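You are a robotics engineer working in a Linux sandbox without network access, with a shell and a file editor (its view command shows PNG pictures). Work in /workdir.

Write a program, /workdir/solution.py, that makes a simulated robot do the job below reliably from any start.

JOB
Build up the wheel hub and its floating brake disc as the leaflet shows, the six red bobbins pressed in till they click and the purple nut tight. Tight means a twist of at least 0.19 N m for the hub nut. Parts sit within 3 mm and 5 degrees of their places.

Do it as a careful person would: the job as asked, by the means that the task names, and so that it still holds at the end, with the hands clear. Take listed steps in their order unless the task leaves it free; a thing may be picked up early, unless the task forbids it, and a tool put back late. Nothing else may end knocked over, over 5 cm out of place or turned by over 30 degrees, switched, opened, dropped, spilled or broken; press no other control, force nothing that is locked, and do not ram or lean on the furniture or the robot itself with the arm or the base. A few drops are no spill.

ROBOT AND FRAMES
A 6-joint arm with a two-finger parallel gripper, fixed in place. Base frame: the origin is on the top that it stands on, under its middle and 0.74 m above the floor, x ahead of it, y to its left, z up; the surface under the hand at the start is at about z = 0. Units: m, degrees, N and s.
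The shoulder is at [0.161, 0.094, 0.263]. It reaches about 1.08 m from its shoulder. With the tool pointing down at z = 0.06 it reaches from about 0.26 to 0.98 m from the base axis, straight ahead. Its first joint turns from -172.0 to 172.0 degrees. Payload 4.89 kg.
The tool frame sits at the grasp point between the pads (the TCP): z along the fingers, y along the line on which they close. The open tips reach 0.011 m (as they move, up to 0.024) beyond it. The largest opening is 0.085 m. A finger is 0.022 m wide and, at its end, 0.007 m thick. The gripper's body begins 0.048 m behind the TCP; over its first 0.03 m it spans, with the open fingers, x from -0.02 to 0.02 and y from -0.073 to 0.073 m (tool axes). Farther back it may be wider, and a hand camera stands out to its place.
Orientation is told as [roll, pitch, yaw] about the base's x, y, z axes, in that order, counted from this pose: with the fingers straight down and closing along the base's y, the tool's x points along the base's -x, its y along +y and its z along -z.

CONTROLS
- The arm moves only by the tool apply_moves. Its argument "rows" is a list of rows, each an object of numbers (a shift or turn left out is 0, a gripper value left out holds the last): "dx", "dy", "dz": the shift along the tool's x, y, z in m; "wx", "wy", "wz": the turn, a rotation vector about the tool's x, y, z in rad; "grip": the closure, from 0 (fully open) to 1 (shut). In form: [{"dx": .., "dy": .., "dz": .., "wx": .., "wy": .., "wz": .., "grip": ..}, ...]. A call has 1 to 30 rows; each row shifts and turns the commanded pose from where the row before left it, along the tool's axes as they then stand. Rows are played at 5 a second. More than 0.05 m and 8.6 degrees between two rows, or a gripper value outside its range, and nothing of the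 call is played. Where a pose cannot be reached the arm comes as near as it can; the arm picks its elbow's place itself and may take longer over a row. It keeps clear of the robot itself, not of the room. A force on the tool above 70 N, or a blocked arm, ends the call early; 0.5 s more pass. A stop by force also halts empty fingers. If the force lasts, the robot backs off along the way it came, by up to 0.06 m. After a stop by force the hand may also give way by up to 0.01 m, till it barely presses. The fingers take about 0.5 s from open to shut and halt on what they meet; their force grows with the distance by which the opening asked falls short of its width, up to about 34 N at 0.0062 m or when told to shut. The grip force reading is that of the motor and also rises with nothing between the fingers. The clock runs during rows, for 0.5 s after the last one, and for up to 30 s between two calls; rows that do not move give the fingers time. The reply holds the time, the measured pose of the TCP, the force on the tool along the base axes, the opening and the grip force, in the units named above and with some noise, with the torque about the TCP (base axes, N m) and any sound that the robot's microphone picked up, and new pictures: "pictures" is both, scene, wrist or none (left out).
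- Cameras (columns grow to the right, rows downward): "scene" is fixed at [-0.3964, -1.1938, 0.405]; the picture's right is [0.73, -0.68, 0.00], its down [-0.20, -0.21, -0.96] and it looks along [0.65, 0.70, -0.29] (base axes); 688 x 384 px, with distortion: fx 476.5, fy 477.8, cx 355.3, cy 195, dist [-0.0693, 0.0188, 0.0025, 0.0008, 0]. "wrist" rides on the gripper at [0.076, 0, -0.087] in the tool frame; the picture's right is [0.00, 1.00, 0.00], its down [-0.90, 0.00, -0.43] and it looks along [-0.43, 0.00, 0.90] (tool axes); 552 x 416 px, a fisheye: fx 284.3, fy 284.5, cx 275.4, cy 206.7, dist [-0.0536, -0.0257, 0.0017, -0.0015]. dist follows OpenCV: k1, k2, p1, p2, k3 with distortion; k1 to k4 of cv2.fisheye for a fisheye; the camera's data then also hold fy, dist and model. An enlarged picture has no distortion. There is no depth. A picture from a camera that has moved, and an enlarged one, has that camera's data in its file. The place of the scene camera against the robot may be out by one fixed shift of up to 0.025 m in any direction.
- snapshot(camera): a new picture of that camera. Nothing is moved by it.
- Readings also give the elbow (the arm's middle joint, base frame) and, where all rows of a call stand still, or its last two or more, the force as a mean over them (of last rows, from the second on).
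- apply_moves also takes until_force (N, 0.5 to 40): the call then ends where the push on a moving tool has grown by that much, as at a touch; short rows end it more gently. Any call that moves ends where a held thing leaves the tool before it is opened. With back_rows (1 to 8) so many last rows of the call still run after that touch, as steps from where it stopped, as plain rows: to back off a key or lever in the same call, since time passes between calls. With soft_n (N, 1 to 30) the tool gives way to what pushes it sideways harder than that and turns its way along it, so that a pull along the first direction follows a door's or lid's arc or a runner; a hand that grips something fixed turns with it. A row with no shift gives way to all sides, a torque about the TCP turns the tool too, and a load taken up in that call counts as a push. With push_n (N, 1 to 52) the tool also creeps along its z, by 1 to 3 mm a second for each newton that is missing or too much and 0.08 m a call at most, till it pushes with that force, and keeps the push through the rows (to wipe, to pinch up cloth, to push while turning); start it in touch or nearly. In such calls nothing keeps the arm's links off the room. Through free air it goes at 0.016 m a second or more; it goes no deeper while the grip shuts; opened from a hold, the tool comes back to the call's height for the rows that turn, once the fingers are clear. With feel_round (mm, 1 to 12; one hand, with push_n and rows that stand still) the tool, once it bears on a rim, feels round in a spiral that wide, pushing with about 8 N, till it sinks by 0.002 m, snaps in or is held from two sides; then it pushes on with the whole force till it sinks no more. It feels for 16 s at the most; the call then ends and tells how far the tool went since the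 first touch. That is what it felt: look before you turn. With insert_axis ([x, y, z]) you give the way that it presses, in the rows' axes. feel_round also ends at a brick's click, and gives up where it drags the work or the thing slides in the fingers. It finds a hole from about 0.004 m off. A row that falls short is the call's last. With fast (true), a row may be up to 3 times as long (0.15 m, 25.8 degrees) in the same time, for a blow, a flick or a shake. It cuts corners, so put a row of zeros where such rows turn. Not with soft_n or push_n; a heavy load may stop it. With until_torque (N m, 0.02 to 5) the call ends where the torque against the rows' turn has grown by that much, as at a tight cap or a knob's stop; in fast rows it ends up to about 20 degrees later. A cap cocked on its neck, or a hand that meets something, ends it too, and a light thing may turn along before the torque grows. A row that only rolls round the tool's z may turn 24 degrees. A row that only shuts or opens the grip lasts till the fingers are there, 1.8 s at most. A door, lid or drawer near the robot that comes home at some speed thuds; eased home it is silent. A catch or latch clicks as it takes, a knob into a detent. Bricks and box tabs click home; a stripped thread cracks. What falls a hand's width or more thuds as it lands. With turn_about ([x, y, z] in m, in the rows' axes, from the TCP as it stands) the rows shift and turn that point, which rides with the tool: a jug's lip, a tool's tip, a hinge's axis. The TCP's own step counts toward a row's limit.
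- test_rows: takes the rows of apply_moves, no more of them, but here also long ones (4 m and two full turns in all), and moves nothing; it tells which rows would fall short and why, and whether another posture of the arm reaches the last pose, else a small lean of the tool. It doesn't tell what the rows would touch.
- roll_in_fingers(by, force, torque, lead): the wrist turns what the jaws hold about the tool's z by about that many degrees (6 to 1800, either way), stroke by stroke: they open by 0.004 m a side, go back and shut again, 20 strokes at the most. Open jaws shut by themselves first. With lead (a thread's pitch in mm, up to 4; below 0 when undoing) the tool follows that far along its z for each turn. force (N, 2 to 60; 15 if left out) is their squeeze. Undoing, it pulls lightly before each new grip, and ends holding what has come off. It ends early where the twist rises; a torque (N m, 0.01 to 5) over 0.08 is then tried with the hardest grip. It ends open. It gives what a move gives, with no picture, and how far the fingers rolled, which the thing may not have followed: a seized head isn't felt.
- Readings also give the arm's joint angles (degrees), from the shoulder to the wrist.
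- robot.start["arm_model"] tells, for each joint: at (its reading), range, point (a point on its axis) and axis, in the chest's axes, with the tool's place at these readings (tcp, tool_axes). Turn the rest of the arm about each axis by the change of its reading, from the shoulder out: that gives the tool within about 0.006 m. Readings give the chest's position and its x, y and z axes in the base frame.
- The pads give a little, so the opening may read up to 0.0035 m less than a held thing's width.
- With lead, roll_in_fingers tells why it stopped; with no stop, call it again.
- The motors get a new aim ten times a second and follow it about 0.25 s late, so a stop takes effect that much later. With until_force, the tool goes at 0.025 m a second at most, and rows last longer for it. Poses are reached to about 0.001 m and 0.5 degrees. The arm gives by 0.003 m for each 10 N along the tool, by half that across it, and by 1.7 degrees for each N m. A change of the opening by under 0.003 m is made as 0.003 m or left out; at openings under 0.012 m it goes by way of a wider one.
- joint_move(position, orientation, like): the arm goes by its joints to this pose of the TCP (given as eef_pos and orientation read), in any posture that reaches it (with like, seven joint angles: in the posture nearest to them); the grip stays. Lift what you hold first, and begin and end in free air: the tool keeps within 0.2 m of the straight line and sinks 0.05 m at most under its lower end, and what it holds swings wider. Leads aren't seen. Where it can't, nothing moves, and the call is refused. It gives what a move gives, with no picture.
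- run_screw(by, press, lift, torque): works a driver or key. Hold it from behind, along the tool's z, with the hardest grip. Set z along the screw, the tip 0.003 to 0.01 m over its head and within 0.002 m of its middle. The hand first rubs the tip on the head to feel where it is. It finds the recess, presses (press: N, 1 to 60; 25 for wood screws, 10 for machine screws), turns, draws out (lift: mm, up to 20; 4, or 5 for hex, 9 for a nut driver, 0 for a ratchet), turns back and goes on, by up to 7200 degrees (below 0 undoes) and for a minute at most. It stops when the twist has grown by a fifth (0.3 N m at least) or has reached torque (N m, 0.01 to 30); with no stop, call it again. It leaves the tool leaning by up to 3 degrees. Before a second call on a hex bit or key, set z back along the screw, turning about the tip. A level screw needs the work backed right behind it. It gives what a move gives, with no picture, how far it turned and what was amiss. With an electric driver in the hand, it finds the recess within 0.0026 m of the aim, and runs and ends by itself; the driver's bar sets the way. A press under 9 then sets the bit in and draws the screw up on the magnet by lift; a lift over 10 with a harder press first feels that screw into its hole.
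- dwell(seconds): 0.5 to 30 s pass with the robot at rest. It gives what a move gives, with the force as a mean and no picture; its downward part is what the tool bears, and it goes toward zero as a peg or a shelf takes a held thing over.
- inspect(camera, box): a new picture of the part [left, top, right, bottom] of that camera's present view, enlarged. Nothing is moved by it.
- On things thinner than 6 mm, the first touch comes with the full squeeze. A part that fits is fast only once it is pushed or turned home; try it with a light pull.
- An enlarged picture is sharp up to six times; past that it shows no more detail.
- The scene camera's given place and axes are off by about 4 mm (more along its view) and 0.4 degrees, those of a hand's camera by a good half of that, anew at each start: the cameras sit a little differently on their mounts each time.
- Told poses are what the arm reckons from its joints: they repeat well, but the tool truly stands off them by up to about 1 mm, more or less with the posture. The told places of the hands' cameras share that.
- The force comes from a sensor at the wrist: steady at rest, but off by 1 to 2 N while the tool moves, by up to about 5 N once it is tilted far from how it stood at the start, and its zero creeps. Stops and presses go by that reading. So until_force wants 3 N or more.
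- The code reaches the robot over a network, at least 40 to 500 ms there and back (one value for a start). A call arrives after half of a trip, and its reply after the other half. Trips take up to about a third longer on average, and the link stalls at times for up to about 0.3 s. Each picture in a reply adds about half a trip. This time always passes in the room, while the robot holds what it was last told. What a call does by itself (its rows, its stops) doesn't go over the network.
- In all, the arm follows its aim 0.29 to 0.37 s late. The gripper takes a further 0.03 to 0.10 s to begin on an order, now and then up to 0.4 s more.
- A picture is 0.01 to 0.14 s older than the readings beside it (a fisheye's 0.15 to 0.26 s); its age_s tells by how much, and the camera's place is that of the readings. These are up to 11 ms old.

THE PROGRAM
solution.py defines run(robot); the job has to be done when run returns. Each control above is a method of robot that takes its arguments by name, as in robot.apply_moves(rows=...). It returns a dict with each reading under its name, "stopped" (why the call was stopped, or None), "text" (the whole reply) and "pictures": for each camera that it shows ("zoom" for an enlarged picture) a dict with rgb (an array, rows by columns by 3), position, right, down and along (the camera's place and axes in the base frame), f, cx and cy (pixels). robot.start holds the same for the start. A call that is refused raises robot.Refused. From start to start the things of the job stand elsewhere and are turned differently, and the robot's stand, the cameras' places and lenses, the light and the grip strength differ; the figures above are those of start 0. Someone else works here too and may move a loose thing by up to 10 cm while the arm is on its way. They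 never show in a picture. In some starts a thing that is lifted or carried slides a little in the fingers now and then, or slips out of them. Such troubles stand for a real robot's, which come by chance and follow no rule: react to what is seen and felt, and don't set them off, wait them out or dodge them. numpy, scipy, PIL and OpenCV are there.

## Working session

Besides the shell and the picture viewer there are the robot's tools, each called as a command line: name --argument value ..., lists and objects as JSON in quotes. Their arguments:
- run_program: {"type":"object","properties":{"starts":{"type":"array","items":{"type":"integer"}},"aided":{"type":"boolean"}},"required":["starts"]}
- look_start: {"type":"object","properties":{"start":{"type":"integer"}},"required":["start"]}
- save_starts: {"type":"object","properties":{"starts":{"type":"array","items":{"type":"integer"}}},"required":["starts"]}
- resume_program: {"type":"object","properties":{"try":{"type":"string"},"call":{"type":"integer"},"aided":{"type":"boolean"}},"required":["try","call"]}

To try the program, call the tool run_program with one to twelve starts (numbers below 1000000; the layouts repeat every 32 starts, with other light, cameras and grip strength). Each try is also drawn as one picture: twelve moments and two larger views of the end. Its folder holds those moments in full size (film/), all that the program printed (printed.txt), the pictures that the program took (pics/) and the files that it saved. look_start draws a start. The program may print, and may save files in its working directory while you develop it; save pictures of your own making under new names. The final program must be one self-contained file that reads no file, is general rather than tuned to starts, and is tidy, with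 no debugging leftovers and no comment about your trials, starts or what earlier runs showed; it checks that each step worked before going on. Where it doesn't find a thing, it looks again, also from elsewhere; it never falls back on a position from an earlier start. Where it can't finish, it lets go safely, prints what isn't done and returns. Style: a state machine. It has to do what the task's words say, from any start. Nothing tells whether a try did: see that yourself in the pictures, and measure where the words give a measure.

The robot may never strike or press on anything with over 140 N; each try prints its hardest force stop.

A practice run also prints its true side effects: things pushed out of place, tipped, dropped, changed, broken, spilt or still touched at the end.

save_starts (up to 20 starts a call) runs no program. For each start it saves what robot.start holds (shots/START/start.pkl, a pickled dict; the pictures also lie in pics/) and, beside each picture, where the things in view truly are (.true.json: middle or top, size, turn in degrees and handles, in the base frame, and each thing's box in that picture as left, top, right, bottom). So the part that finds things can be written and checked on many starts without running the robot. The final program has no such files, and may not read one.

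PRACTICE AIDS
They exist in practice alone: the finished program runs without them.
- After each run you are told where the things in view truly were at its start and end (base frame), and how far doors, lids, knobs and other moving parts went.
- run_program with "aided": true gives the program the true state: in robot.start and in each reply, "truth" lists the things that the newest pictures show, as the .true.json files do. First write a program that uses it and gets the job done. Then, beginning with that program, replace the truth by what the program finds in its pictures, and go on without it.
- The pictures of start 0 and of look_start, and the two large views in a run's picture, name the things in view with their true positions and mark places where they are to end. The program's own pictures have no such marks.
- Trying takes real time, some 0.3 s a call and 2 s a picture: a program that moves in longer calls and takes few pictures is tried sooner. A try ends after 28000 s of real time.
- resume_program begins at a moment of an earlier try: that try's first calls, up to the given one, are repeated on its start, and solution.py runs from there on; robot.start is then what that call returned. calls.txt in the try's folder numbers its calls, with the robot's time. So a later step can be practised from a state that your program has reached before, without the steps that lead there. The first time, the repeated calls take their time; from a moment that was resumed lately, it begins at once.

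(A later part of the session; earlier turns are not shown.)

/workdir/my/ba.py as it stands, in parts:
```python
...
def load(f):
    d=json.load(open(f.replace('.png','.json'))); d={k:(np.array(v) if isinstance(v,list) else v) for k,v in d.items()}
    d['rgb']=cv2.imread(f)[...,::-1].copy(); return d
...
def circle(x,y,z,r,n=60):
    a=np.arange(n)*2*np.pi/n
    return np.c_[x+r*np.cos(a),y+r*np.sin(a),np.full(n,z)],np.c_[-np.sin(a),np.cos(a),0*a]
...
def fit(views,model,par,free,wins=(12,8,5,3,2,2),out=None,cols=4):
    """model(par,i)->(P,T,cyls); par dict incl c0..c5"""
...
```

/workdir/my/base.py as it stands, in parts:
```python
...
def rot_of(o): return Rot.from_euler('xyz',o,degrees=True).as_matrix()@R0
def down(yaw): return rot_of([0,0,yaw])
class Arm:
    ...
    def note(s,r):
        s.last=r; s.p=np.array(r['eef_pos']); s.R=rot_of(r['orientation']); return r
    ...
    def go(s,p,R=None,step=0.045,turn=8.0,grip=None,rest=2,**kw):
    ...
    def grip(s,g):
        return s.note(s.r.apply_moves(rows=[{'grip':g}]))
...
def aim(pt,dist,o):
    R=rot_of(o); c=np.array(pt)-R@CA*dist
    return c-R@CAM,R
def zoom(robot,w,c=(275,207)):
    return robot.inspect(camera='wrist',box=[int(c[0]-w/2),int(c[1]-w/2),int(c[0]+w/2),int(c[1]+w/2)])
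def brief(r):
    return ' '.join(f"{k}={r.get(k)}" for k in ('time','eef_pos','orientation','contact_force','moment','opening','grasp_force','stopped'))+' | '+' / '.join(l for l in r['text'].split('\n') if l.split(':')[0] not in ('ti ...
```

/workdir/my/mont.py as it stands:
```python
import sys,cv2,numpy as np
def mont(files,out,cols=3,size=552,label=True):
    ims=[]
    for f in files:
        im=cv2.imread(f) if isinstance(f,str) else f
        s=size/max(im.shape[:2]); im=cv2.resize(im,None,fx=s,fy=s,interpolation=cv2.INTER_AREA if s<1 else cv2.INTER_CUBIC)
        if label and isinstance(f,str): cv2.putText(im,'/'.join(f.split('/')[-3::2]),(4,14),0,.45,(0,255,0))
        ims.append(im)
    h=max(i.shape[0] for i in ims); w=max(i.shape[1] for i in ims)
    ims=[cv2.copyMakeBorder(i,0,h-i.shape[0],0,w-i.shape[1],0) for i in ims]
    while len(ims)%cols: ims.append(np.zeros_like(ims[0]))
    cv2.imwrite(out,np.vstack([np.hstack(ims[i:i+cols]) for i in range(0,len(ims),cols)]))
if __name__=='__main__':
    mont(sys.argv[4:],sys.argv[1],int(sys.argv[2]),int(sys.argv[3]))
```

View /workdir/my/a.png

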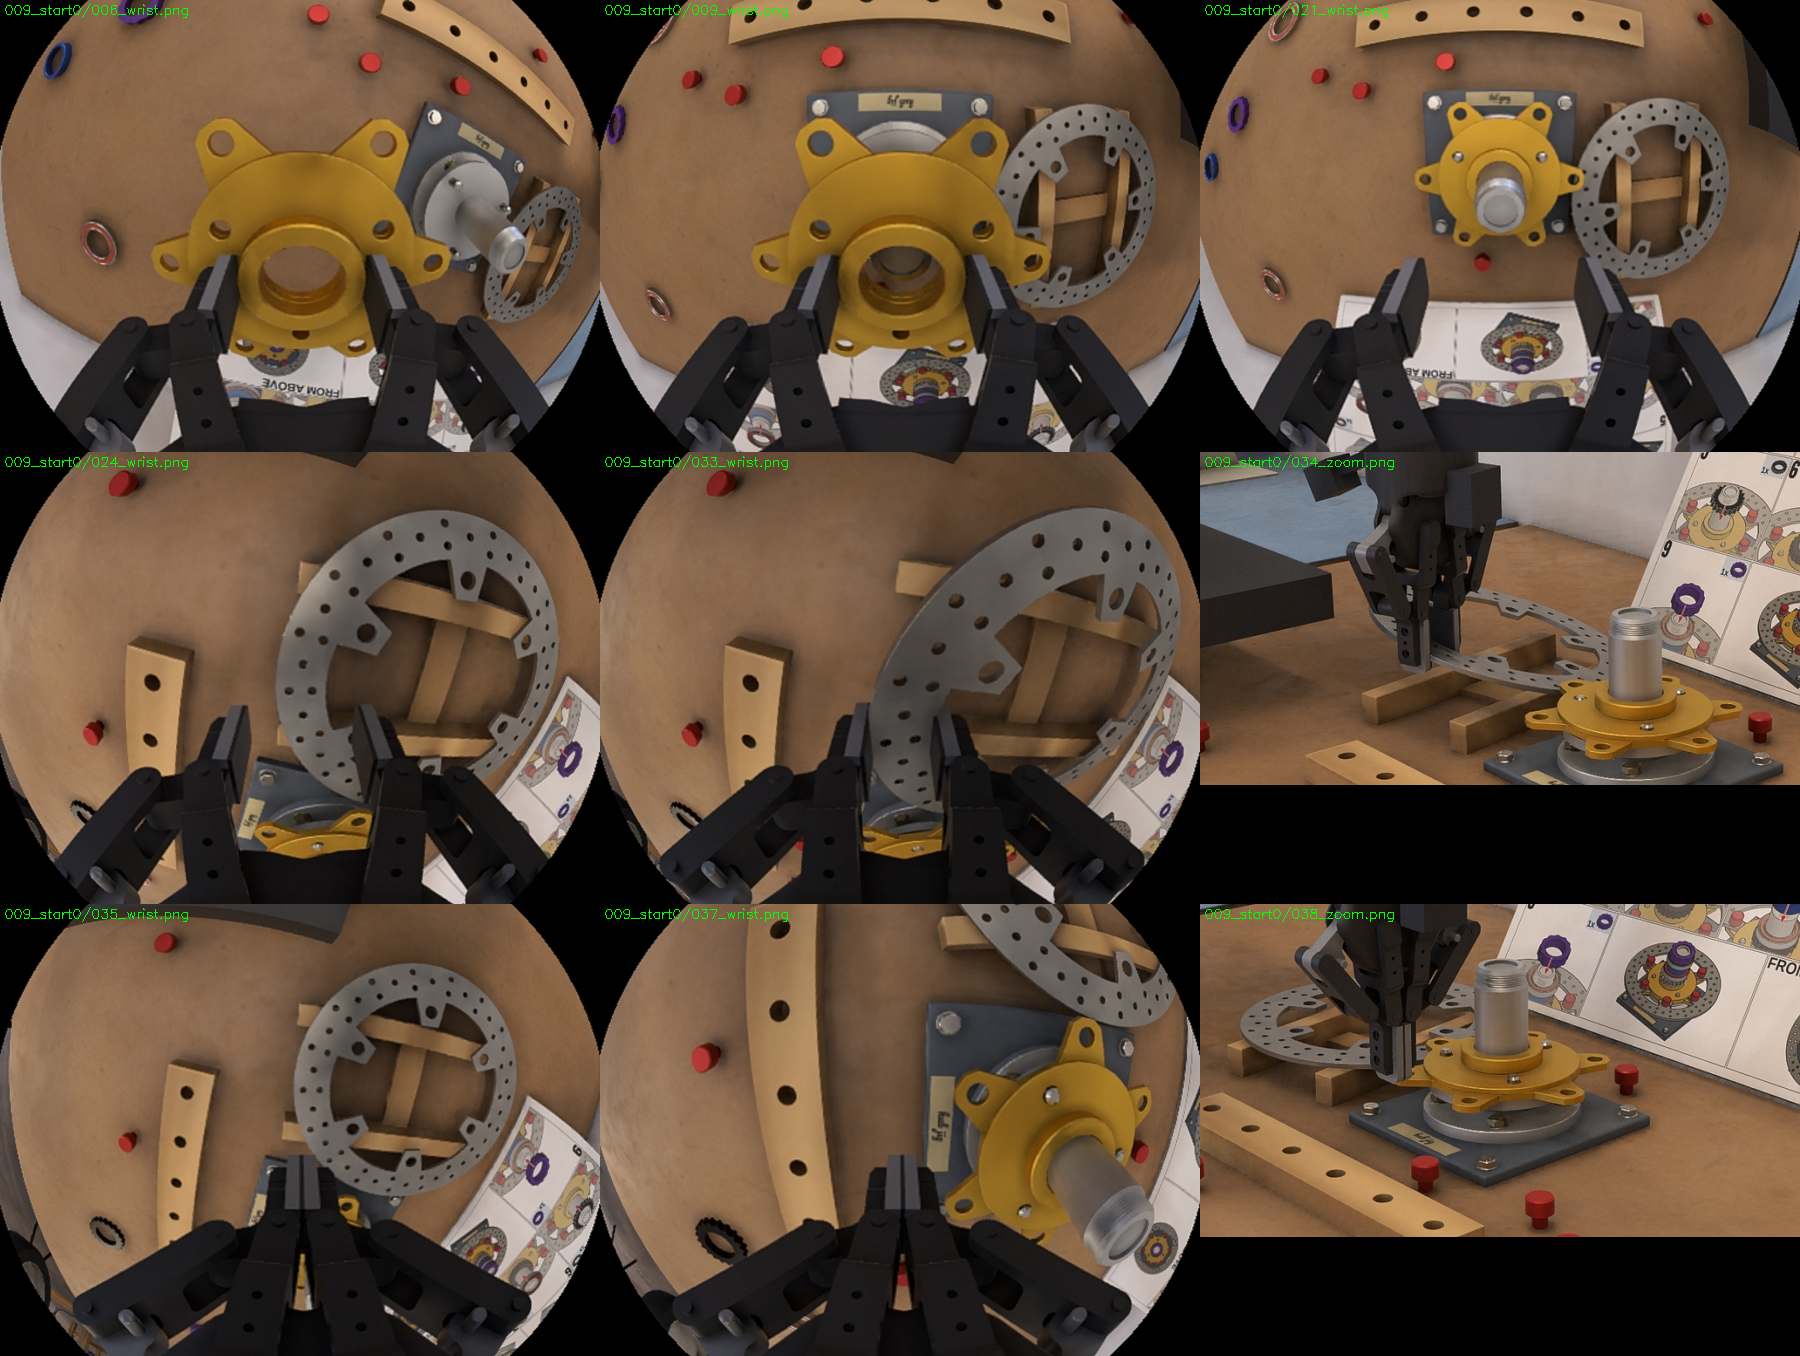

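```bash
cd /workdir; cut -c1-100 runs/009_start0/calls.txt | sed -n 17,27p; cat > my/e2.py <<'EOF'
H=np.array([0.2293,-0.4603])
def run(robot):
    a=Arm(robot)
    def P(t): print(t,brief(a.last))
    def at(xy,z): return np.array([xy[0],xy[1],z])
    d=np.array([0.248,-0.293]); ang=np.radians(197); g=d+0.087*np.array([np.cos(ang),np.sin(ang)])
    y=197-90-180
    a.go(at(g,0.034),down(y),step=.01,rest=3,until_force=8); P('at disc')
    a.grip(1.0); P('gripped')
    Z=[]
    Z.append((robot.inspect(camera='wrist',box=[200,20,552,372])['pictures']['zoom'],a.last))
    a.go(at(g,.043),down(y),step=.003,rest=5); P('l1')
    g=g+[0.01,0.02]
    a.go(at(g,.043),down(y),step=.005,rest=5); P('l2')
    Z.append((robot.inspect(camera='wrist',box=[200,20,552,372])['pictures']['zoom'],a.last))
    a.go(at(g,.16),down(y),step=.015,rest=5); P('lifted')
    Z.append((robot.inspect(camera='wrist',box=[200,20,552,372])['pictures']['zoom'],a.last))
    ang=np.radians(180); g=H+0.087*np.array([np.cos(ang),np.sin(ang)]); y-=17
    a.go(at(g,.16),down(y),step=.02,turn=3,rest=5); P('over hub')
    Z.append((robot.inspect(camera='wrist',box=[200,20,552,372])['pictures']['zoom'],a.last))
    a.go(at(g,.08),down(y),step=.01,rest=5,until_force=8); P('low')
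    Z.append((robot.inspect(camera='wrist',box=[200,20,552,372])['pictures']['zoom'],a.last))
    robot.inspect(camera='scene',box=[270,180,410,280])
    a.note(robot.dwell(seconds=20)); P('dwell')
    Z.append((robot.inspect(camera='wrist',box=[200,20,552,372])['pictures']['zoom'],a.last))
    pickle.dump(Z,open('z.pkl','wb'))
EOF
cat my/base.py my/e2.py > solution.py
```

```text
17 35.8 s apply_moves
18 37.8 s apply_moves
19 40.9 s apply_moves
20 42.1 s apply_moves
21 44.2 s apply_moves
22 46.5 s apply_moves
23 48.6 s apply_moves
24 51.4 s apply_moves
25 51.4 s snapshot
26 51.5 s inspect
27 53.0 s apply_moves
```

resume_program --try "runs/009_start0" --call 18

```text
start 0: the program ran to its end; ended at 80 s after 15 calls; force stops 0; side effects: hub disc is still touched; picture: runs/010_start0/film.png
truly, at the start (base frame, m): disc carrier middle [0.257, -0.612, 0.01], turned -72.0 degrees; floating brake disc middle [0.248, -0.293, 0.024], turned -73.0 degrees; toothed ring middle [-0.027, -0.582, 0.005], turned 69.0 degrees; wheel bearing middle [0.388, -0.808, 0.005], turned 41.0 degrees; bearing spacer middle [0.188, -0.911, 0.008], turned 169.0 degrees; wheel bearing middle [0.024, -0.714, 0.005], turned -151.0 degrees; disc bobbin middle [0.128, -0.507, 0.01], turned 147.0 degrees; disc bobbin middle [0.146, -0.589, 0.01], turned 12.0 degrees; disc bobbin middle [0.329, -0.478, 0.01], turned 77.0 degrees; disc bobbin middle [0.12, -0.64, 0.01], turned -86.0 degrees; disc bobbin middle [0.031, -0.23, 0.01], turned -100.0 degrees; disc bobbin middle [0.024, -0.412, 0.01], turned -24.0 degrees; hub nut middle [0.127, -0.805, 0.006], turned -169.0 degrees; leaflet middle [0.489, -0.46, 0.133], turned -90.0 degrees; disc rest middle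 [0.248, -0.293, 0.011], turned -81.0 degrees
truly, at the end (base frame, m): disc carrier middle [0.23, -0.46, 0.046], turned -90.0 degrees; floating brake disc middle [0.229, -0.461, 0.064], turned -90.0 degrees; toothed ring middle [-0.027, -0.582, 0.005], turned 69.0 degrees; wheel bearing middle [0.388, -0.808, 0.005], turned 41.0 degrees; bearing spacer middle [0.188, -0.911, 0.008], turned 169.0 degrees; wheel bearing middle [0.024, -0.714, 0.005], turned -151.0 degrees; disc bobbin middle [0.128, -0.507, 0.01], turned 147.0 degrees; disc bobbin middle [0.146, -0.589, 0.01], turned 12.0 degrees; disc bobbin middle [0.329, -0.478, 0.01], turned 77.0 degrees; disc bobbin middle [0.12, -0.64, 0.01], turned -86.0 degrees; disc bobbin middle [0.031, -0.23, 0.01], turned -100.0 degrees; disc bobbin middle [0.024, -0.412, 0.01], turned -24.0 degrees; hub nut middle [0.127, -0.805, 0.006], turned -169.0 degrees; bobbin board middle [0.08, -0.46, 0.009], turned -90.0 degrees; disc rest middle [0.248, -0.293, 0.011], turned -81.0 degrees; leaflet middle [0.489, -0.46, 0.133], turned -90.0 degrees
at disc time=41.0 eef_pos=[0.1652, -0.3182, 0.0339] orientation=[0.0, 0.1, -73.4] contact_force=[0.0, 0.0, 0.3] moment=[-0.01, -0.01, 0.0] opening=0.0446 grasp_force=0.0 stopped=None | mean force: [0.03, -0.08, 0.14]
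gripped time=42.1 eef_pos=[0.1653, -0.3181, 0.0339] orientation=[0.1, 0.1, -73.3] contact_force=[-1.0, 0.8, 1.2] moment=[-0.06, -0.2, 0.01] opening=0.0241 grasp_force=33.6 stopped=None | mean force: [0.07, 0.48, 1.52]
l1 time=44.7 eef_pos=[0.1647, -0.3188, 0.0435] orientation=[-0.1, 0.2, -72.9] contact_force=[-0.2, -0.2, -4.4] moment=[-0.04, 0.34, -0.01] opening=0.0244 grasp_force=33.9 stopped=None | mean force: [-0.07, -0.03, -4.57]
l2 time=47.5 eef_pos=[0.175, -0.2987, 0.0429] orientation=[0.0, -0.1, -72.9] contact_force=[0.0, 0.2, -4.6] moment=[-0.1, 0.31, 0.01] opening=0.0244 grasp_force=33.8 stopped=None | mean force: [-0.01, 0.18, -4.59]
lifted time=50.9 eef_pos=[0.1743, -0.2981, 0.1595] orientation=[-0.1, -0.1, -72.9] contact_force=[0.1, -0.1, -5.4] moment=[-0.1, 0.4, 0.0] opening=0.0244 grasp_force=34.7 stopped=None | mean force: [0.12, 0.13, -5.07]
over hub time=54.5 eef_pos=[0.1418, -0.4602, 0.1597] orientation=[0.0, 0.2, -90.0] contact_force=[-0.1, 0.1, -4.8] moment=[0.01, 0.38, 0.0] opening=0.0244 grasp_force=33.7 stopped=None | mean force: [-0.21, 0.0, -4.58]
low time=59.5 eef_pos=[0.1424, -0.4604, 0.0794] orientation=[0.4, -0.1, -90.0] contact_force=[0.1, -0.1, -4.1] moment=[0.01, 0.41, -0.02] opening=0.0244 grasp_force=33.3 stopped=None | mean force: [-0.09, -0.02, -4.21]
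dwell time=80.3 eef_pos=[0.1424, -0.4604, 0.0794] orientation=[0.4, -0.1, -90.0] contact_force=[-0.2, 0.0, -4.2] moment=[0.02, 0.37, -0.01] opening=0.0244 grasp_force=34.1 stopped=None | mean force: [-0.13, 0.09, -4.18]
```

```bash
cd /workdir; python3 my/mont.py my/a.png 4 480 runs/010_start0/pics/*zoom.png
cat > my/t.py <<'EOF'
import sys; sys.path.insert(0,'my')
from ba import *
from base import rot_of
Z=pickle.load(open('runs/010_start0/z.pkl','rb'))
hp=pickle.load(open('my/hubpar.pkl','rb'))
def model(q,i):
    parts=[circle(0,0,0,.1,120)]+[circle(.063*np.cos(k*np.pi/3),.063*np.sin(k*np.pi/3),0,.00515,16) for k in range(6)]
    P=np.vstack([p[0] for p in parts]);T=np.vstack([p[1] for p in parts])
    a=np.radians(np.concatenate([np.linspace(15,45,10)+60*k for k in range(6)]))
    P=np.vstack([P,np.c_[.074*np.cos(a),.074*np.sin(a),0*a]]);T=np.vstack([T,np.c_[-np.sin(a),np.cos(a),0*a]])
    M=(Rot.from_rotvec([q['tx'],q['ty'],0])*Rot.from_euler('z',q['yaw'])).as_matrix()
    return P@M.T+[q['x'],q['y'],q['z']],T@M.T,[]
ims=[]
for k,(p,r) in enumerate(Z):
    R=rot_of(r['orientation']); c=np.array(r['eef_pos'])+R@[0,.087,.008]
    par=dict(x=c[0],y=c[1],z=c[2]-(.004 if k else 0),tx=0,ty=0,yaw=np.radians(r['orientation'][2]),**{'c%d'%i:hp['c%d'%i] for i in range(6)})
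    par=fit([p],model,par,['x','y','z','tx','ty','yaw'],wins=(16,12,8,5,3,2,2),out='my/b%d.png'%k,cols=1)
    n=Rot.from_rotvec([par['tx'],par['ty'],0]).apply([0,0,1])
    print('in tool',(R.T@(np.array([par['x'],par['y'],par['z']])-r['eef_pos'])*1000).round(1),'tilt',np.degrees(R.T@n)[:2].round(2),'yaw',np.degrees(par['yaw'])-r['orientation'][2])
EOF
python3 my/t.py
```

```text
median res px 0.193 211
{'x': np.float64(247.04), 'y': np.float64(-294.13), 'z': np.float64(26.19), 'tx': np.float64(1.2), 'ty': np.float64(-1.11), 'yaw': np.float64(-1278.74)}
in tool [-0.5 85.2  7.9] tilt [0.05 0.02] yaw 0.03370430249104572
median res px 0.173 213
{'x': np.float64(256.62), 'y': np.float64(-274.59), 'z': np.float64(30.58), 'tx': np.float64(-16.14), 'ty': np.float64(45.6), 'yaw': np.float64(-1275.13)}
in tool [-0.9 85.1 12.3] tilt [0.02 2.77] yaw -0.15929536114161635
median res px 0.178 196
{'x': np.float64(255.93), 'y': np.float64(-274.24), 'z': np.float64(145.67), 'tx': np.float64(-20.85), 'ty': np.float64(60.35), 'yaw': np.float64(-1275.58)}
in tool [-1.2 85.1 13.7] tilt [0.03 3.55] yaw -0.18520302344137463
median res px 0.259 155
{'x': np.float64(226.89), 'y': np.float64(-461.58), 'z': np.float64(145.56), 'tx': np.float64(3.82), 'ty': np.float64(62.26), 'yaw': np.float64(-1811.01)}
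in tool [-1.4 85.1 14.1] tilt [-0.02  3.56] yaw -13.763219249357164
median res px 0.221 192
{'x': np.float64(227.57), 'y': np.float64(-461.44), 'z': np.float64(65.95), 'tx': np.float64(-3.01), 'ty': np.float64(59.03), 'yaw': np.float64(-1572.55)}
in tool [-1.  85.1 14. ] tilt [0.07 3.78] yaw -0.1004411414128441
median res px 0.227 189
{'x': np.float64(227.52), 'y': np.float64(-461.46), 'z': np.float64(65.67), 'tx': np.float64(-2.37), 'ty': np.float64(61.53), 'yaw': np.float64(-1573.01)}
in tool [-1.  85.  14.3] tilt [0.04 3.92] yaw -0.1266243552578743
```

View /workdir/my/a.png

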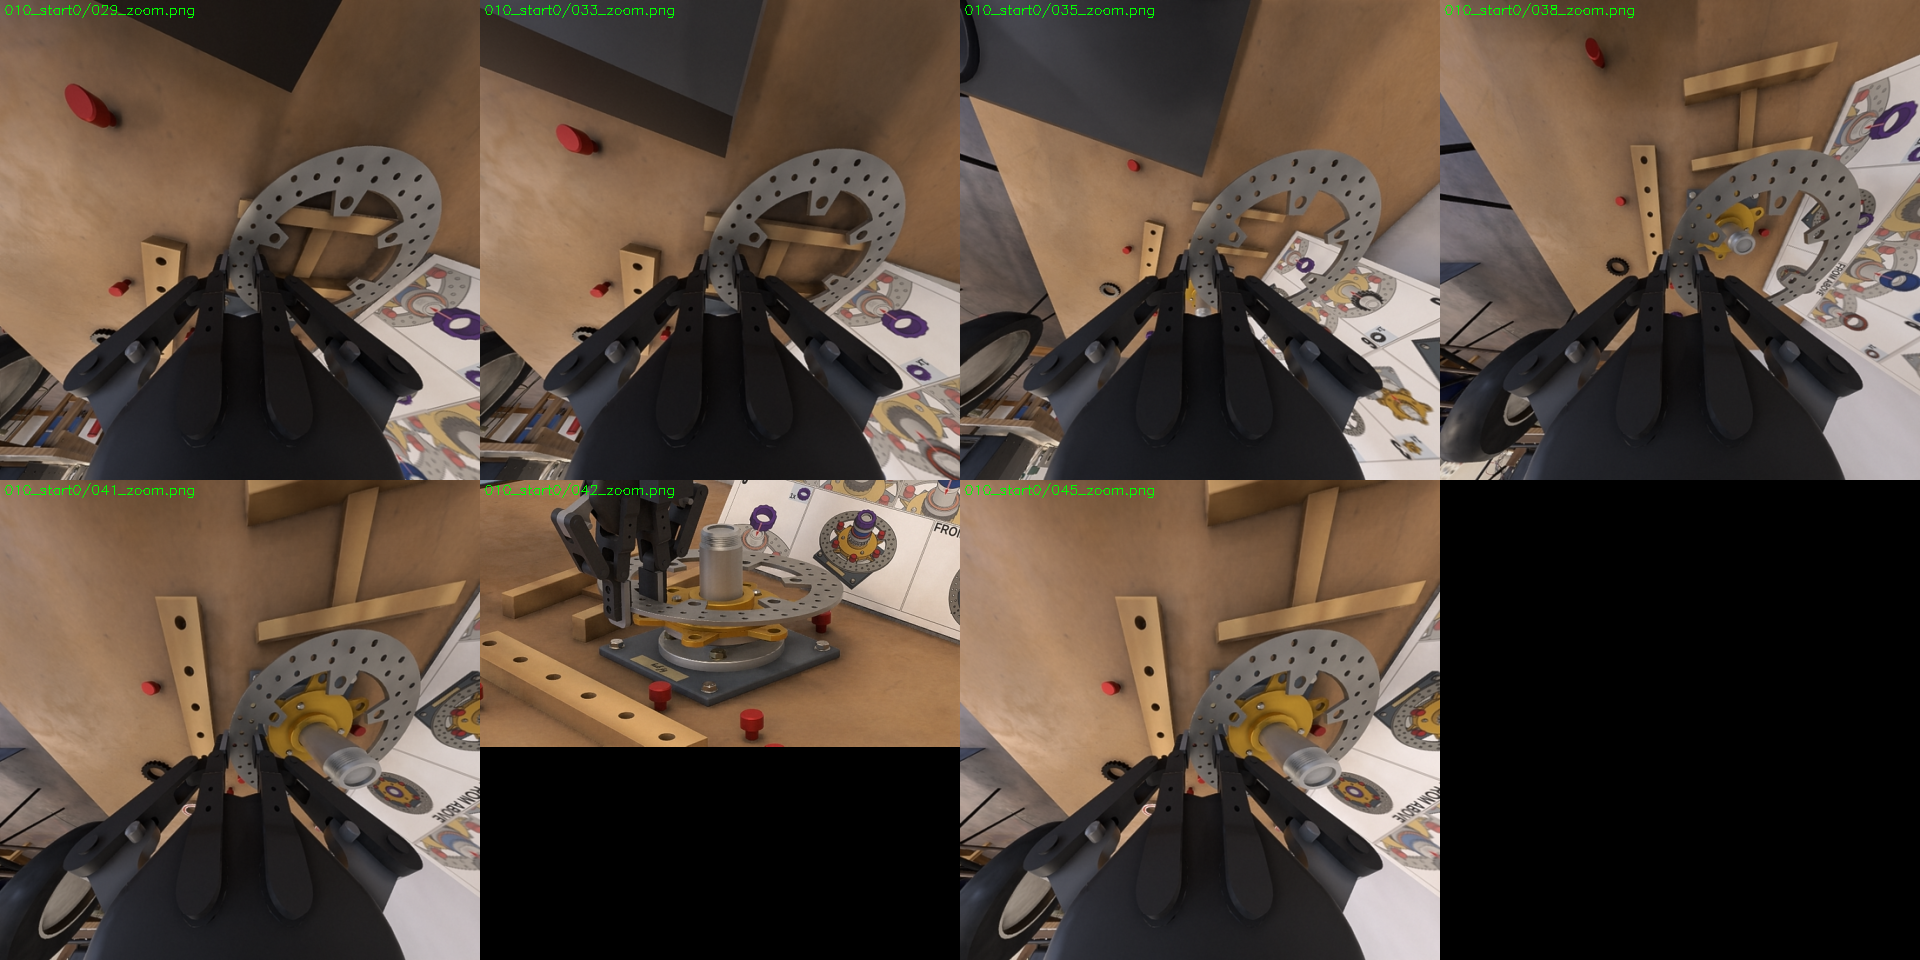

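```bash
cd /workdir; tail -3 runs/010_start0/calls.txt; cat > my/e3.py <<'EOF'
H=np.array([0.2293,-0.4603])
def run(robot):
    a=Arm(robot)
    def P(t): print(t,brief(a.last)[:300])
    def at(xy,z): return np.array([xy[0],xy[1],z])
    R=Rot.from_euler('y',-3.8,degrees=True).as_matrix()@down(-90)
    g=H-[0.0862,0]
    a.go(at(g,.066),R,step=.005,turn=1,rest=4); P('level')
    robot.inspect(camera='wrist',box=[270,100,470,300])
    for z in (.062,.060,.058,.056,.054,.052):
        a.go(at(g,z),R,step=.002,rest=4,until_force=6); P(z)
        if a.last['stopped']: break
    robot.inspect(camera='wrist',box=[270,100,470,300])
    a.grip(.55); P('open')
    a.go(at(g,.15),down(-90))
    p,R=aim(at(H,.045),.2,[0,0,0]); a.go(p+[0,0,.05],R); a.go(p,R,rest=4); zoom(robot,260)
    b=np.array([0.1275,-0.5072])
    a.go(at(b,.15),down(0),grip=.62); a.go(at(b,.0355),down(0),step=.02,rest=3); a.go(at(b,.0355),down(0)); P('at bobbin')
    a.grip(1); P('grip'); zoom(robot,100,(275,260))
    a.go(at(b,.15),down(0)); h=H+0.063*np.array([np.cos(np.radians(210)),np.sin(np.radians(210))])
    a.go(at(h,.15),down(30)); a.go(at(h,.085),down(30),step=.02,rest=3);a.go(at(h,.083),down(30),rest=3); P('above'); zoom(robot,100,(275,260))
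    for z in (.08,.078,.076,.074,.072,.070,.068,.066,.064,.062,.06):
        a.go(at(h,z),down(30),step=.002,rest=3,until_force=40); P(z)
        if a.last['stopped']: break
    zoom(robot,100,(275,260))
    a.grip(.65); a.go(at(h,.15),down(30),rest=3); zoom(robot,100,(275,200))
EOF
cat my/base.py my/e3.py > solution.py
```

```text
31 59.7 s inspect
32 80.3 s dwell
33 80.3 s inspect
```

resume_program --try "runs/010_start0" --call 33

```text
start 0: the program ran to its end; ended at 140 s after 39 calls; force stops 0; side effects: none; picture: runs/011_start0/film.png
truly, at the start (base frame, m): disc carrier middle [0.257, -0.612, 0.01], turned -72.0 degrees; floating brake disc middle [0.248, -0.293, 0.024], turned -73.0 degrees; toothed ring middle [-0.027, -0.582, 0.005], turned 69.0 degrees; wheel bearing middle [0.388, -0.808, 0.005], turned 41.0 degrees; bearing spacer middle [0.188, -0.911, 0.008], turned 169.0 degrees; wheel bearing middle [0.024, -0.714, 0.005], turned -151.0 degrees; disc bobbin middle [0.128, -0.507, 0.01], turned 147.0 degrees; disc bobbin middle [0.146, -0.589, 0.01], turned 12.0 degrees; disc bobbin middle [0.329, -0.478, 0.01], turned 77.0 degrees; disc bobbin middle [0.12, -0.64, 0.01], turned -86.0 degrees; disc bobbin middle [0.031, -0.23, 0.01], turned -100.0 degrees; disc bobbin middle [0.024, -0.412, 0.01], turned -24.0 degrees; hub nut middle [0.127, -0.805, 0.006], turned -169.0 degrees; leaflet middle [0.489, -0.46, 0.133], turned -90.0 degrees; disc rest middle [0.248, -0.293, 0.011], turned -81.0 degrees
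truly, at the end (base frame, m): disc carrier middle [0.23, -0.46, 0.046], turned -90.0 degrees; floating brake disc middle [0.204, -0.464, 0.034], turned -84.0 degrees; toothed ring middle [-0.027, -0.582, 0.005], turned 69.0 degrees; wheel bearing middle [0.388, -0.808, 0.005], turned 41.0 degrees; bearing spacer middle [0.188, -0.911, 0.008], turned 169.0 degrees; wheel bearing middle [0.024, -0.714, 0.005], turned -151.0 degrees; disc bobbin middle [0.175, -0.491, 0.045], turned 177.0 degrees; disc bobbin middle [0.146, -0.589, 0.01], turned 12.0 degrees; disc bobbin middle [0.329, -0.478, 0.01], turned 77.0 degrees; disc bobbin middle [0.12, -0.64, 0.01], turned -86.0 degrees; disc bobbin middle [0.031, -0.23, 0.01], turned -100.0 degrees; disc bobbin middle [0.024, -0.412, 0.01], turned -24.0 degrees; hub nut middle [0.127, -0.805, 0.006], turned -169.0 degrees; bobbin board middle [0.073, -0.459, 0.009], turned -90.0 degrees; disc rest middle [0.248, -0.293, 0.011], turned -81.0 degrees; leaflet middle [0.489, -0.46, 0.133], turned -90.0 degrees
d=None | mean force: [-0.16, -0.05, 1.43]
0.08 time=118.8 eef_pos=[0.1752, -0.4921, 0.0819] orientation=[-0.1, 0.2, 29.9] contact_force=[1.3, 0.0, 4.8] moment=[0.06, -0.02, -0.01] opening=0.0168 grasp_force=34.0 stopped=None | mean force: [1.17, 0.15, 4.72]
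0.078 time=120.6 eef_pos=[0.1752, -0.4921, 0.0792] orientation=[-0.1, -0.4, 29.9] contact_force=[2.3, -0.3, 6.7] moment=[0.03, -0.06, -0.02] opening=0.0168 grasp_force=33.6 stopped=None | mean force: [2.34, -0.21, 6.48]
0.076 time=122.3 eef_pos=[0.1744, -0.4921, 0.0761] orientation=[0.1, 0.4, 30.5] contact_force=[0.4, -1.5, 8.4] moment=[0.07, -0.02, 0.01] opening=0.0168 grasp_force=33.8 stopped=None | mean force: [0.34, -1.39, 8.02]
0.074 time=124.0 eef_pos=[0.1742, -0.4921, 0.0757] orientation=[0.1, -0.1, 29.8] contact_force=[0.0, -1.6, 12.2] moment=[0.05, -0.01, 0.01] opening=0.0168 grasp_force=33.9 stopped=None | mean force: [0.07, -1.74, 11.96]
0.072 time=125.8 eef_pos=[0.1751, -0.4918, 0.0748] orientation=[0.0, 0.1, 29.8] contact_force=[0.9, 1.4, 21.3] moment=[0.11, 0.01, 0.02] opening=0.0168 grasp_force=34.2 stopped=None | mean force: [-0.83, 1.26, 20.6]
0.07 time=127.7 eef_pos=[0.1747, -0.4919, 0.0697] orientation=[-0.3, 0.0, 30.1] contact_force=[-0.1, 0.1, 19.9] moment=[0.1, 0.0, -0.07] opening=0.0168 grasp_force=34.7 stopped=None | mean force: [-0.28, 0.52, 19.82] / heard: snap
0.068 time=129.2 eef_pos=[0.1747, -0.4921, 0.0696] orientation=[-0.1, -0.3, 30.1] contact_force=[0.2, 1.9, 23.8] moment=[0.11, -0.07, -0.01] opening=0.0168 grasp_force=34.2 stopped=None | mean force: [0.1, 2.07, 23.69]
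0.066 time=130.9 eef_pos=[0.1741, -0.4917, 0.0653] orientation=[0.0, -0.1, 30.2] contact_force=[0.0, 1.7, 21.3] moment=[0.0, -0.15, 0.01] opening=0.0165 grasp_force=34.1 stopped=None | mean force: [-0.39, 1.78, 20.45]
0.064 time=132.5 eef_pos=[0.1743, -0.4916, 0.0654] orientation=[0.1, 0.2, 29.8] contact_force=[-1.7, 0.1, 23.1] moment=[-0.01, -0.11, 0.1] opening=0.0165 grasp_force=33.8 stopped=None | mean force: [-1.8, 0.36, 22.99]
0.062 time=134.2 eef_pos=[0.1742, -0.4917, 0.0653] orientation=[0.1, 0.0, 29.9] contact_force=[-5.6, 5.3, 33.9] moment=[0.11, -0.26, 0.13] opening=0.0165 grasp_force=33.9 stopped=None | mean force: [-5.49, 5.12, 33.37]
SHORT 0.0052 0.4  None
0.06 time=136.1 eef_pos=[0.174, -0.4918, 0.0651] orientation=[0.1, -0.4, 29.9] contact_force=[-6.3, 9.2, 47.3] moment=[0.27, -0.46, 0.04] opening=0.0165 grasp_force=33.9 stopped=None | mean force: [-6.27, 9.09, 47.11]
SHORT 0.0173 0.5  None
```

```bash
cd /workdir; sed 's/orientation/o/; s/contact_force/F/; s/eef_pos/p/; s/grasp_force/g/' runs/011_start0/printed.txt | cut -c1-230 | head -16; python3 my/mont.py my/a.png 4 480 $(ls runs/011_start0/pics/*zoom.png | tail -7)
```

```text
level time=82.7 p=[0.1439, -0.4604, 0.0663] o=[3.4, 0.2, -90.0] F=[-0.1, 0.2, -4.3] moment=[-0.03, 0.4, -0.01] opening=0.0244 g=33.9 stopped=None | mean force: [0.01, 0.32, -4.36]
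0.062 time=84.9 p=[0.1429, -0.4607, 0.062] o=[3.7, -0.1, -90.0] F=[0.1, 0.1, -4.4] moment=[0.0, 0.42, 0.0] opening=0.0244 g=33.7 stopped=None | mean force: [-0.06, 0.09, -4.32]
0.06 time=86.8 p=[0.1433, -0.4599, 0.0598] o=[3.7, -0.1, -90.0] F=[0.0, -0.1, -4.6] moment=[0.03, 0.41, 0.0] opening=0.0244 g=33.9 stopped=None | mean force: [-0.04, 0.01, -4.48]
0.058 time=88.5 p=[0.1425, -0.4607, 0.0585] o=[4.5, -0.1, -90.0] F=[0.2, -0.1, -4.4] moment=[0.03, 0.44, 0.0] opening=0.0244 g=33.8 stopped=None | mean force: [0.06, 0.08, -4.48]
0.056 time=90.5 p=[0.1431, -0.46, 0.0567] o=[4.3, 0.3, -90.0] F=[-0.9, -0.5, -0.5] moment=[0.19, 0.08, -0.02] opening=0.0244 g=34.1 stopped=None | mean force: [-0.25, -0.06, -0.75]
0.054 time=92.4 p=[0.1434, -0.4602, 0.0542] o=[3.6, 0.2, -90.0] F=[-0.1, 0.0, 1.2] moment=[0.28, -0.05, 0.04] opening=0.0244 g=33.9 stopped=None | mean force: [-0.75, 0.05, 0.66]
0.052 time=94.5 p=[0.1433, -0.46, 0.0535] o=[4.1, -0.4, -90.0] F=[-0.1, -0.5, -2.3] moment=[-0.02, 0.32, -0.03] opening=0.0244 g=33.5 stopped=stopped in row 6: the force on the tool changed by as much as was asked; the commanded p
open time=95.7 p=[0.1433, -0.46, 0.0535] o=[4.1, -0.4, -90.0] F=[0.0, 0.0, 0.3] moment=[0.01, 0.01, 0.0] opening=0.0389 g=0.0 stopped=None | mean force: [0.02, -0.13, -0.09]
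at bobbin time=108.5 p=[0.127, -0.5076, 0.0367] o=[0.1, 0.2, 0.1] F=[-5.8, -1.1, 8.8] moment=[0.2, 0.05, 0.07] opening=0.0333 g=0.2 stopped=None | mean force: [-5.64, -1.16, 8.59]
grip time=109.6 p=[0.1278, -0.5067, 0.0366] o=[-0.2, 0.0, -0.3] F=[-4.2, 1.2, 8.1] moment=[0.16, 0.05, 0.05] opening=0.0168 g=33.7 stopped=None | mean force: [-4.65, 0.75, 8.11]
above time=117.0 p=[0.1748, -0.4919, 0.0833] o=[-0.1, 0.2, 29.9] F=[0.1, 0.1, 1.8] moment=[0.04, -0.04, 0.0] opening=0.0168 g=34.6 stopped=None | mean force: [-0.16, -0.05, 1.43]
0.08 time=118.8 p=[0.1752, -0.4921, 0.0819] o=[-0.1, 0.2, 29.9] F=[1.3, 0.0, 4.8] moment=[0.06, -0.02, -0.01] opening=0.0168 g=34.0 stopped=None | mean force: [1.17, 0.15, 4.72]
0.078 time=120.6 p=[0.1752, -0.4921, 0.0792] o=[-0.1, -0.4, 29.9] F=[2.3, -0.3, 6.7] moment=[0.03, -0.06, -0.02] opening=0.0168 g=33.6 stopped=None | mean force: [2.34, -0.21, 6.48]
0.076 time=122.3 p=[0.1744, -0.4921, 0.0761] o=[0.1, 0.4, 30.5] F=[0.4, -1.5, 8.4] moment=[0.07, -0.02, 0.01] opening=0.0168 g=33.8 stopped=None | mean force: [0.34, -1.39, 8.02]
0.074 time=124.0 p=[0.1742, -0.4921, 0.0757] o=[0.1, -0.1, 29.8] F=[0.0, -1.6, 12.2] moment=[0.05, -0.01, 0.01] opening=0.0168 g=33.9 stopped=None | mean force: [0.07, -1.74, 11.96]
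0.072 time=125.8 p=[0.1751, -0.4918, 0.0748] o=[0.0, 0.1, 29.8] F=[0.9, 1.4, 21.3] moment=[0.11, 0.01, 0.02] opening=0.0168 g=34.2 stopped=None | mean force: [-0.83, 1.26, 20.6]
```

View /workdir/my/a.png

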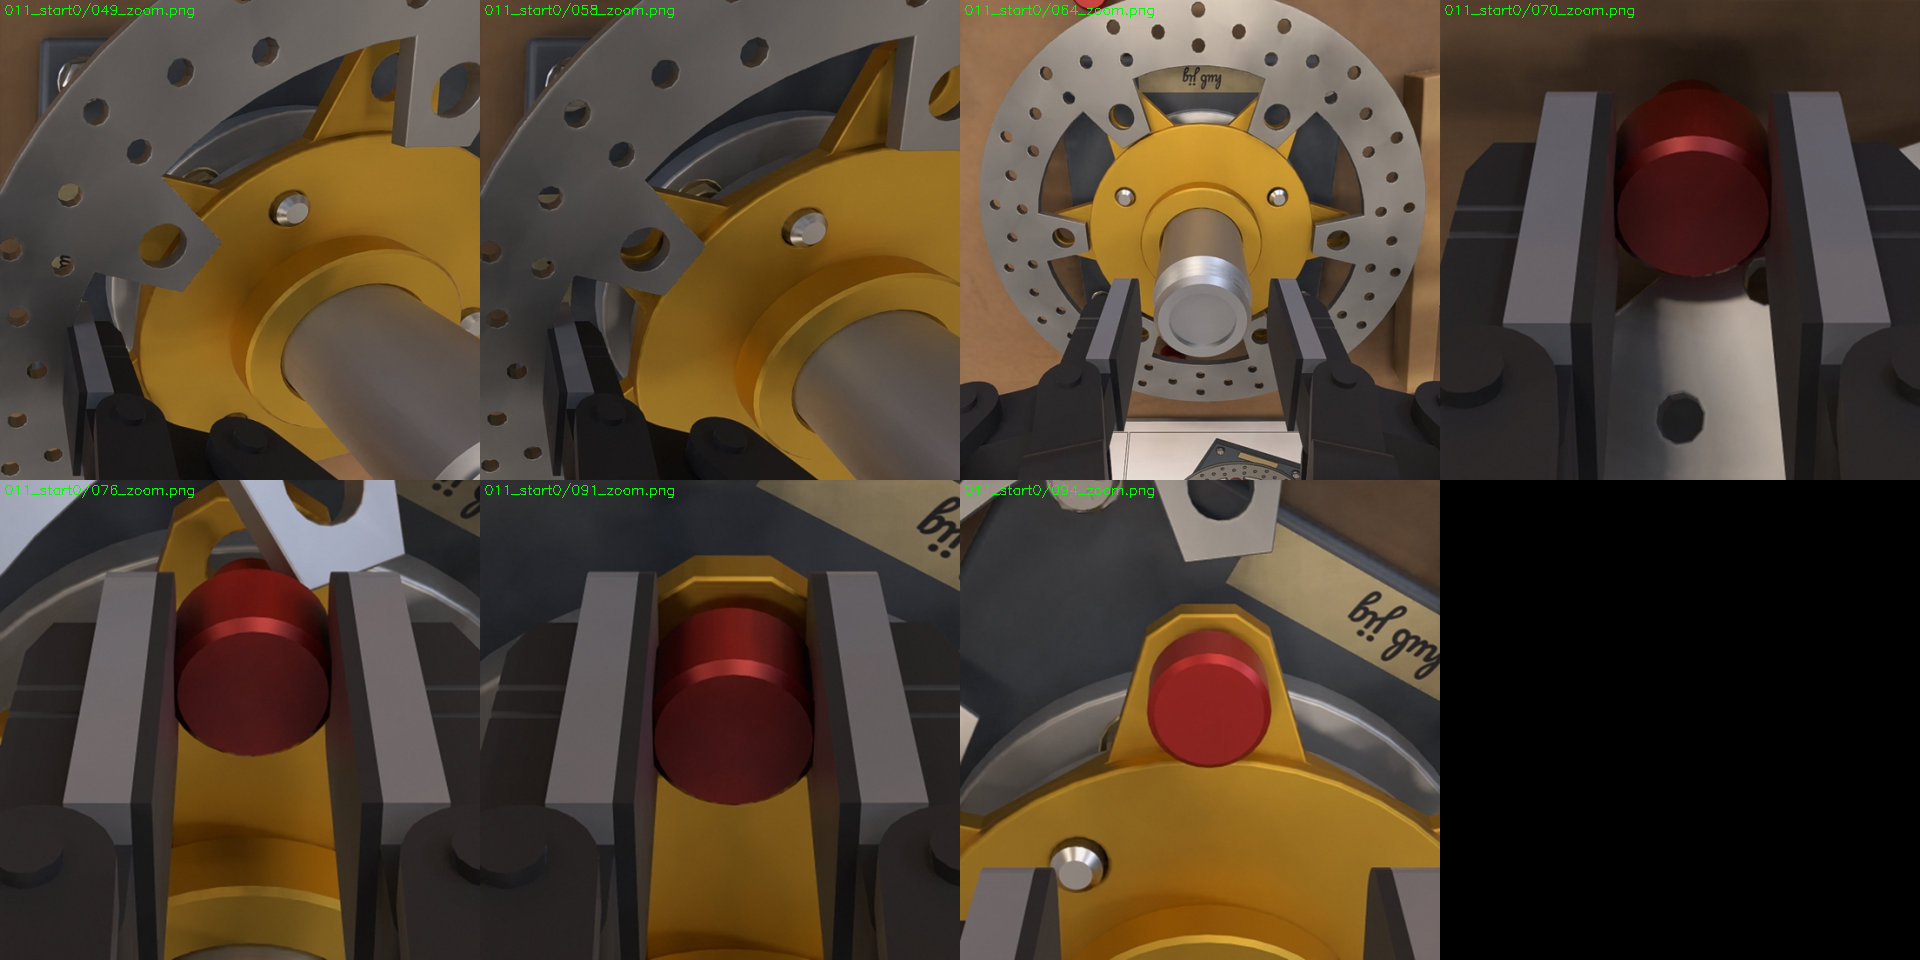

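```bash
cd /workdir; sed -n 42,50p runs/011_start0/calls.txt; cat >> my/base.py <<'EOF'
def short(r):
    return brief(r).replace('orientation','o').replace('contact_force','F').replace('eef_pos','p').replace('grasp_force','g').replace('stopped=None','').replace('the commanded pose now lies on the row\'s line, as far along as the tool got','').replace('the force on the tool changed by as much as was asked','FORCE')
def at(xy,z): return np.array([xy[0],xy[1],z])
EOF
cat > my/e4.py <<'EOF'
H=np.array([0.2293,-0.4603])
def tip(w): return np.interp(w,[0,.025,.044,.054,.065,.085],[.024,.0238,.022,.0203,.018,.011])
def run(robot):
    a=Arm(robot)
    def P(t): print(t,short(a.last))
    b=np.array([0.1455,-0.5893])
    a.go(at(b,.15),down(0),grip=.62); a.go(at(b,.0355),down(0),step=.02,rest=3); a.go(at(b,.0355),down(0)); P('at bobbin')
    a.grip(1); P('grip'); zoom(robot,100,(275,260))
    a.go(at(b,.15),down(0)); h=H+0.063*np.array([np.cos(np.radians(210)),np.sin(np.radians(210))])
    a.go(at(h,.15),down(30)); a.go(at(h,.085),down(30),step=.02,rest=3);a.go(at(h,.083),down(30),rest=3); P('above'); zoom(robot,100,(275,260))
    a.go(at(h,.068),down(30),step=.001,rest=3,until_force=6); P('in')
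    a.grip(.68); a.go(at(h,.1),down(30),rest=3); zoom(robot,100,(275,220))
    a.grip(1); P('shut')
    a.go(at(h,.07),down(30),step=.002,rest=3,until_force=5); P('touch')
    for i in range(12):
        a.note(robot.apply_moves(rows=[{'dz':.001},{},{}])); P(i)
        if a.last['contact_force'][2]>35: break
    a.go(at(h,.16),down(30),rest=3); zoom(robot,100,(275,200))
    for nm,c,w,h,seat in (('ring',(-.027,-.582),.058,.009,.055),('bear',(.024,-.714),.055,.01,.064),('spacer',(.188,-.911),.044,.015,.074),('bear',(.388,-.808),.055,.01,.089),('nut',(.127,-.805),.05,.012,.099)):
        c=np.array(c)-[.0005,.0003]; R=down(0); R2=R
        if nm=='spacer':
            R=Rot.from_euler('x',-20,degrees=True).as_matrix()@down(90); R2=R
        z=R[:,2]; low=.0015+.011*np.hypot(*z[:2]); g=at(c,low)-z*tip(w)
        a.go(at(H,.2)+[-.05,-.1,0],R,grip=.1); a.go(g-z*.08+[0,0,.03],R); a.go(g,R,step=.02,rest=3);a.go(g,R,rest=3); a.grip(1); P(nm)
        off=a.p-at(c,0)
        a.go(g-z*.08+[0,0,.03],R); a.go(at(H,.2)+[-.05,-.1,0],R);a.go(at(H,.13)+off,R,rest=3); a.go(at(H,.115)+off,R,rest=4); P('above'); zoom(robot,220,(275,260))
        a.go(at(H,seat-.004)+off,R,step=.003,rest=3,until_force=8); P('down'); print('   bottom z',a.p[2]-off[2],seat)
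        if nm=='nut': break
        a.grip(.18); a.go(at(H,.16)+off,R)
    for i in range(2):
        a.note(robot.roll_in_fingers(by=1800,force=15,torque=.3,lead=1.5)); P('roll'); zoom(robot,220,(275,260))
    a.go(at(H,.2),down(0),rest=3); robot.inspect(camera='scene',box=[270,180,410,280])
EOF
cat my/base.py my/e4.py > solution.py
```

```text
42 94.5 s inspect
43 95.7 s apply_moves
44 97.4 s apply_moves
45 100.9 s apply_moves
46 102.8 s apply_moves
47 102.9 s inspect
48 104.7 s apply_moves
49 107.2 s apply_moves
50 108.5 s apply_moves
```

resume_program --try "runs/011_start0" --call 47

```text
start 0: the program ran to its end; ended at 267 s after 99 calls; force stops 0; side effects: none; picture: runs/012_start0/film.png
truly, at the start (base frame, m): disc carrier middle [0.257, -0.612, 0.01], turned -72.0 degrees; floating brake disc middle [0.248, -0.293, 0.024], turned -73.0 degrees; toothed ring middle [-0.027, -0.582, 0.005], turned 69.0 degrees; wheel bearing middle [0.388, -0.808, 0.005], turned 41.0 degrees; bearing spacer middle [0.188, -0.911, 0.008], turned 169.0 degrees; wheel bearing middle [0.024, -0.714, 0.005], turned -151.0 degrees; disc bobbin middle [0.128, -0.507, 0.01], turned 147.0 degrees; disc bobbin middle [0.146, -0.589, 0.01], turned 12.0 degrees; disc bobbin middle [0.329, -0.478, 0.01], turned 77.0 degrees; disc bobbin middle [0.12, -0.64, 0.01], turned -86.0 degrees; disc bobbin middle [0.031, -0.23, 0.01], turned -100.0 degrees; disc bobbin middle [0.024, -0.412, 0.01], turned -24.0 degrees; hub nut middle [0.127, -0.805, 0.006], turned -169.0 degrees; leaflet middle [0.489, -0.46, 0.133], turned -90.0 degrees; disc rest middle [0.248, -0.293, 0.011], turned -81.0 degrees
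truly, at the end (base frame, m): disc carrier middle [0.23, -0.46, 0.046], turned -89.0 degrees; floating brake disc middle [0.23, -0.46, 0.043], turned -89.0 degrees; toothed ring middle [0.23, -0.46, 0.06], turned 65.0 degrees; wheel bearing middle [0.23, -0.46, 0.079], turned 44.0 degrees; bearing spacer middle [0.188, -0.911, 0.008], turned 169.0 degrees; wheel bearing middle [0.23, -0.46, 0.069], turned -151.0 degrees; disc bobbin middle [0.128, -0.507, 0.01], turned 147.0 degrees; disc bobbin middle [0.176, -0.492, 0.045], turned 52.0 degrees; disc bobbin middle [0.12, -0.64, 0.01], turned -86.0 degrees; disc bobbin middle [0.031, -0.23, 0.01], turned -100.0 degrees; disc bobbin middle [0.024, -0.412, 0.01], turned -24.0 degrees; hub nut middle [0.053, -0.847, 0.006], turned -169.0 degrees; bobbin board middle [0.08, -0.46, 0.009], turned -90.0 degrees; disc rest middle [0.248, -0.293, 0.011], turned -81.0 degrees; leaflet middle [0.489, -0.46, 0.133], turned -90.0 degrees
CE; 
   bottom z 0.064 0.064
SHORT 0.0068 5.7  None
SHORT 0.2465 5.2  None
SHORT 0.2329 5.1  None
SHORT 0.1744 4.6  None
spacer time=200.3 p=[0.1913, -0.7528, 0.1137] o=[-0.3, 19.6, 85.3] F=[-0.4, 0.0, 0.9] moment=[0.05, -0.04, 0.03] opening=0.0 g=28.0  | mean force: [-0.56, 0.17, 0.78]
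SHORT 0.0935 4.6  None
SHORT 0.1891 4.6  None
above time=207.6 p=[0.2334, -0.301, 0.229] o=[0.0, 20.2, 90.1] F=[-0.6, 0.4, 1.4] moment=[0.02, -0.07, 0.04] opening=0.0 g=27.2  | mean force: [-0.71, 0.06, 1.34]
down time=212.2 p=[0.2331, -0.3026, 0.1839] o=[0.0, 20.2, 89.6] F=[-0.7, -0.5, 1.1] moment=[0.12, -0.07, 0.06] opening=0.0 g=28.0  | mean force: [-0.61, -0.27, 0.97]
   bottom z 0.07020000000000001 0.074
bear time=227.4 p=[0.3875, -0.8083, 0.0214] o=[-0.1, 0.1, -0.4] F=[-0.1, 0.5, 0.3] moment=[-0.04, -0.01, 0.0] opening=0.0535 g=33.5  | mean force: [0.02, 0.27, 0.49]
above time=235.5 p=[0.2293, -0.4597, 0.137] o=[0.3, 0.2, 0.1] F=[0.0, 0.2, -0.2] moment=[-0.01, -0.01, -0.01] opening=0.0535 g=34.0  | mean force: [-0.08, 0.02, -0.44]
down time=239.1 p=[0.2292, -0.4602, 0.106] o=[0.1, -0.1, -0.4] F=[-2.0, 3.0, 0.8] moment=[0.11, 0.1, 0.0] opening=0.0535 g=32.3  | mean force: [-2.28, 3.08, 0.85]
   bottom z 0.0846 0.089
nut time=251.8 p=[0.1268, -0.8055, 0.0241] o=[0.0, 0.0, -0.2] F=[-0.2, 0.7, 3.8] moment=[0.01, -0.01, -0.02] opening=0.0 g=24.2  | mean force: [-0.09, 0.48, 2.8]
above time=259.5 p=[0.2299, -0.4604, 0.1393] o=[0.2, -0.2, 0.1] F=[-0.1, 0.4, 0.5] moment=[-0.04, -0.01, -0.02] opening=0.0 g=24.8  | mean force: [-0.12, 0.18, 0.3]
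SHORT 0.0155 0.2  stopped in row 4: the force on the tool changed by as much as was asked; the commanded pose now lies on the row's line, as far along as the tool got
down time=260.9 p=[0.23, -0.4601, 0.1346] o=[0.2, -0.1, 0.1] F=[-0.1, -0.4, 1.7] moment=[-0.01, -0.02, 0.0] opening=0.0 g=24.2 stopped=stopped in row 4: FORCE;  | stopped in row 4: FORCE; 
   bottom z 0.1105 0.099
roll time=263.2 p=[0.2299, -0.46, 0.1346] o=[0.2, -0.2, 0.1] F=[-0.1, 0.0, 0.8] moment=[0.02, -0.03, 0.01] opening=0.0 g=24.5 stopped=the jaws are shut, and hold nothing | mean force: [-0.15, -0.19, 1.01] / fingers rolled: 0.0 / strokes: 0 / stopped: the jaws are shut, and hold nothing
roll time=265.5 p=[0.2299, -0.46, 0.1346] o=[0.2, -0.2, 0.1] F=[0.0, 0.0, 1.1] moment=[0.01, 0.0, 0.0] opening=0.0 g=24.5 stopped=the jaws are shut, and hold nothing | mean force: [-0.13, 0.01, 0.97] / fingers rolled: 0.0 / strokes: 0 / stopped: the jaws are shut, and hold nothing
```

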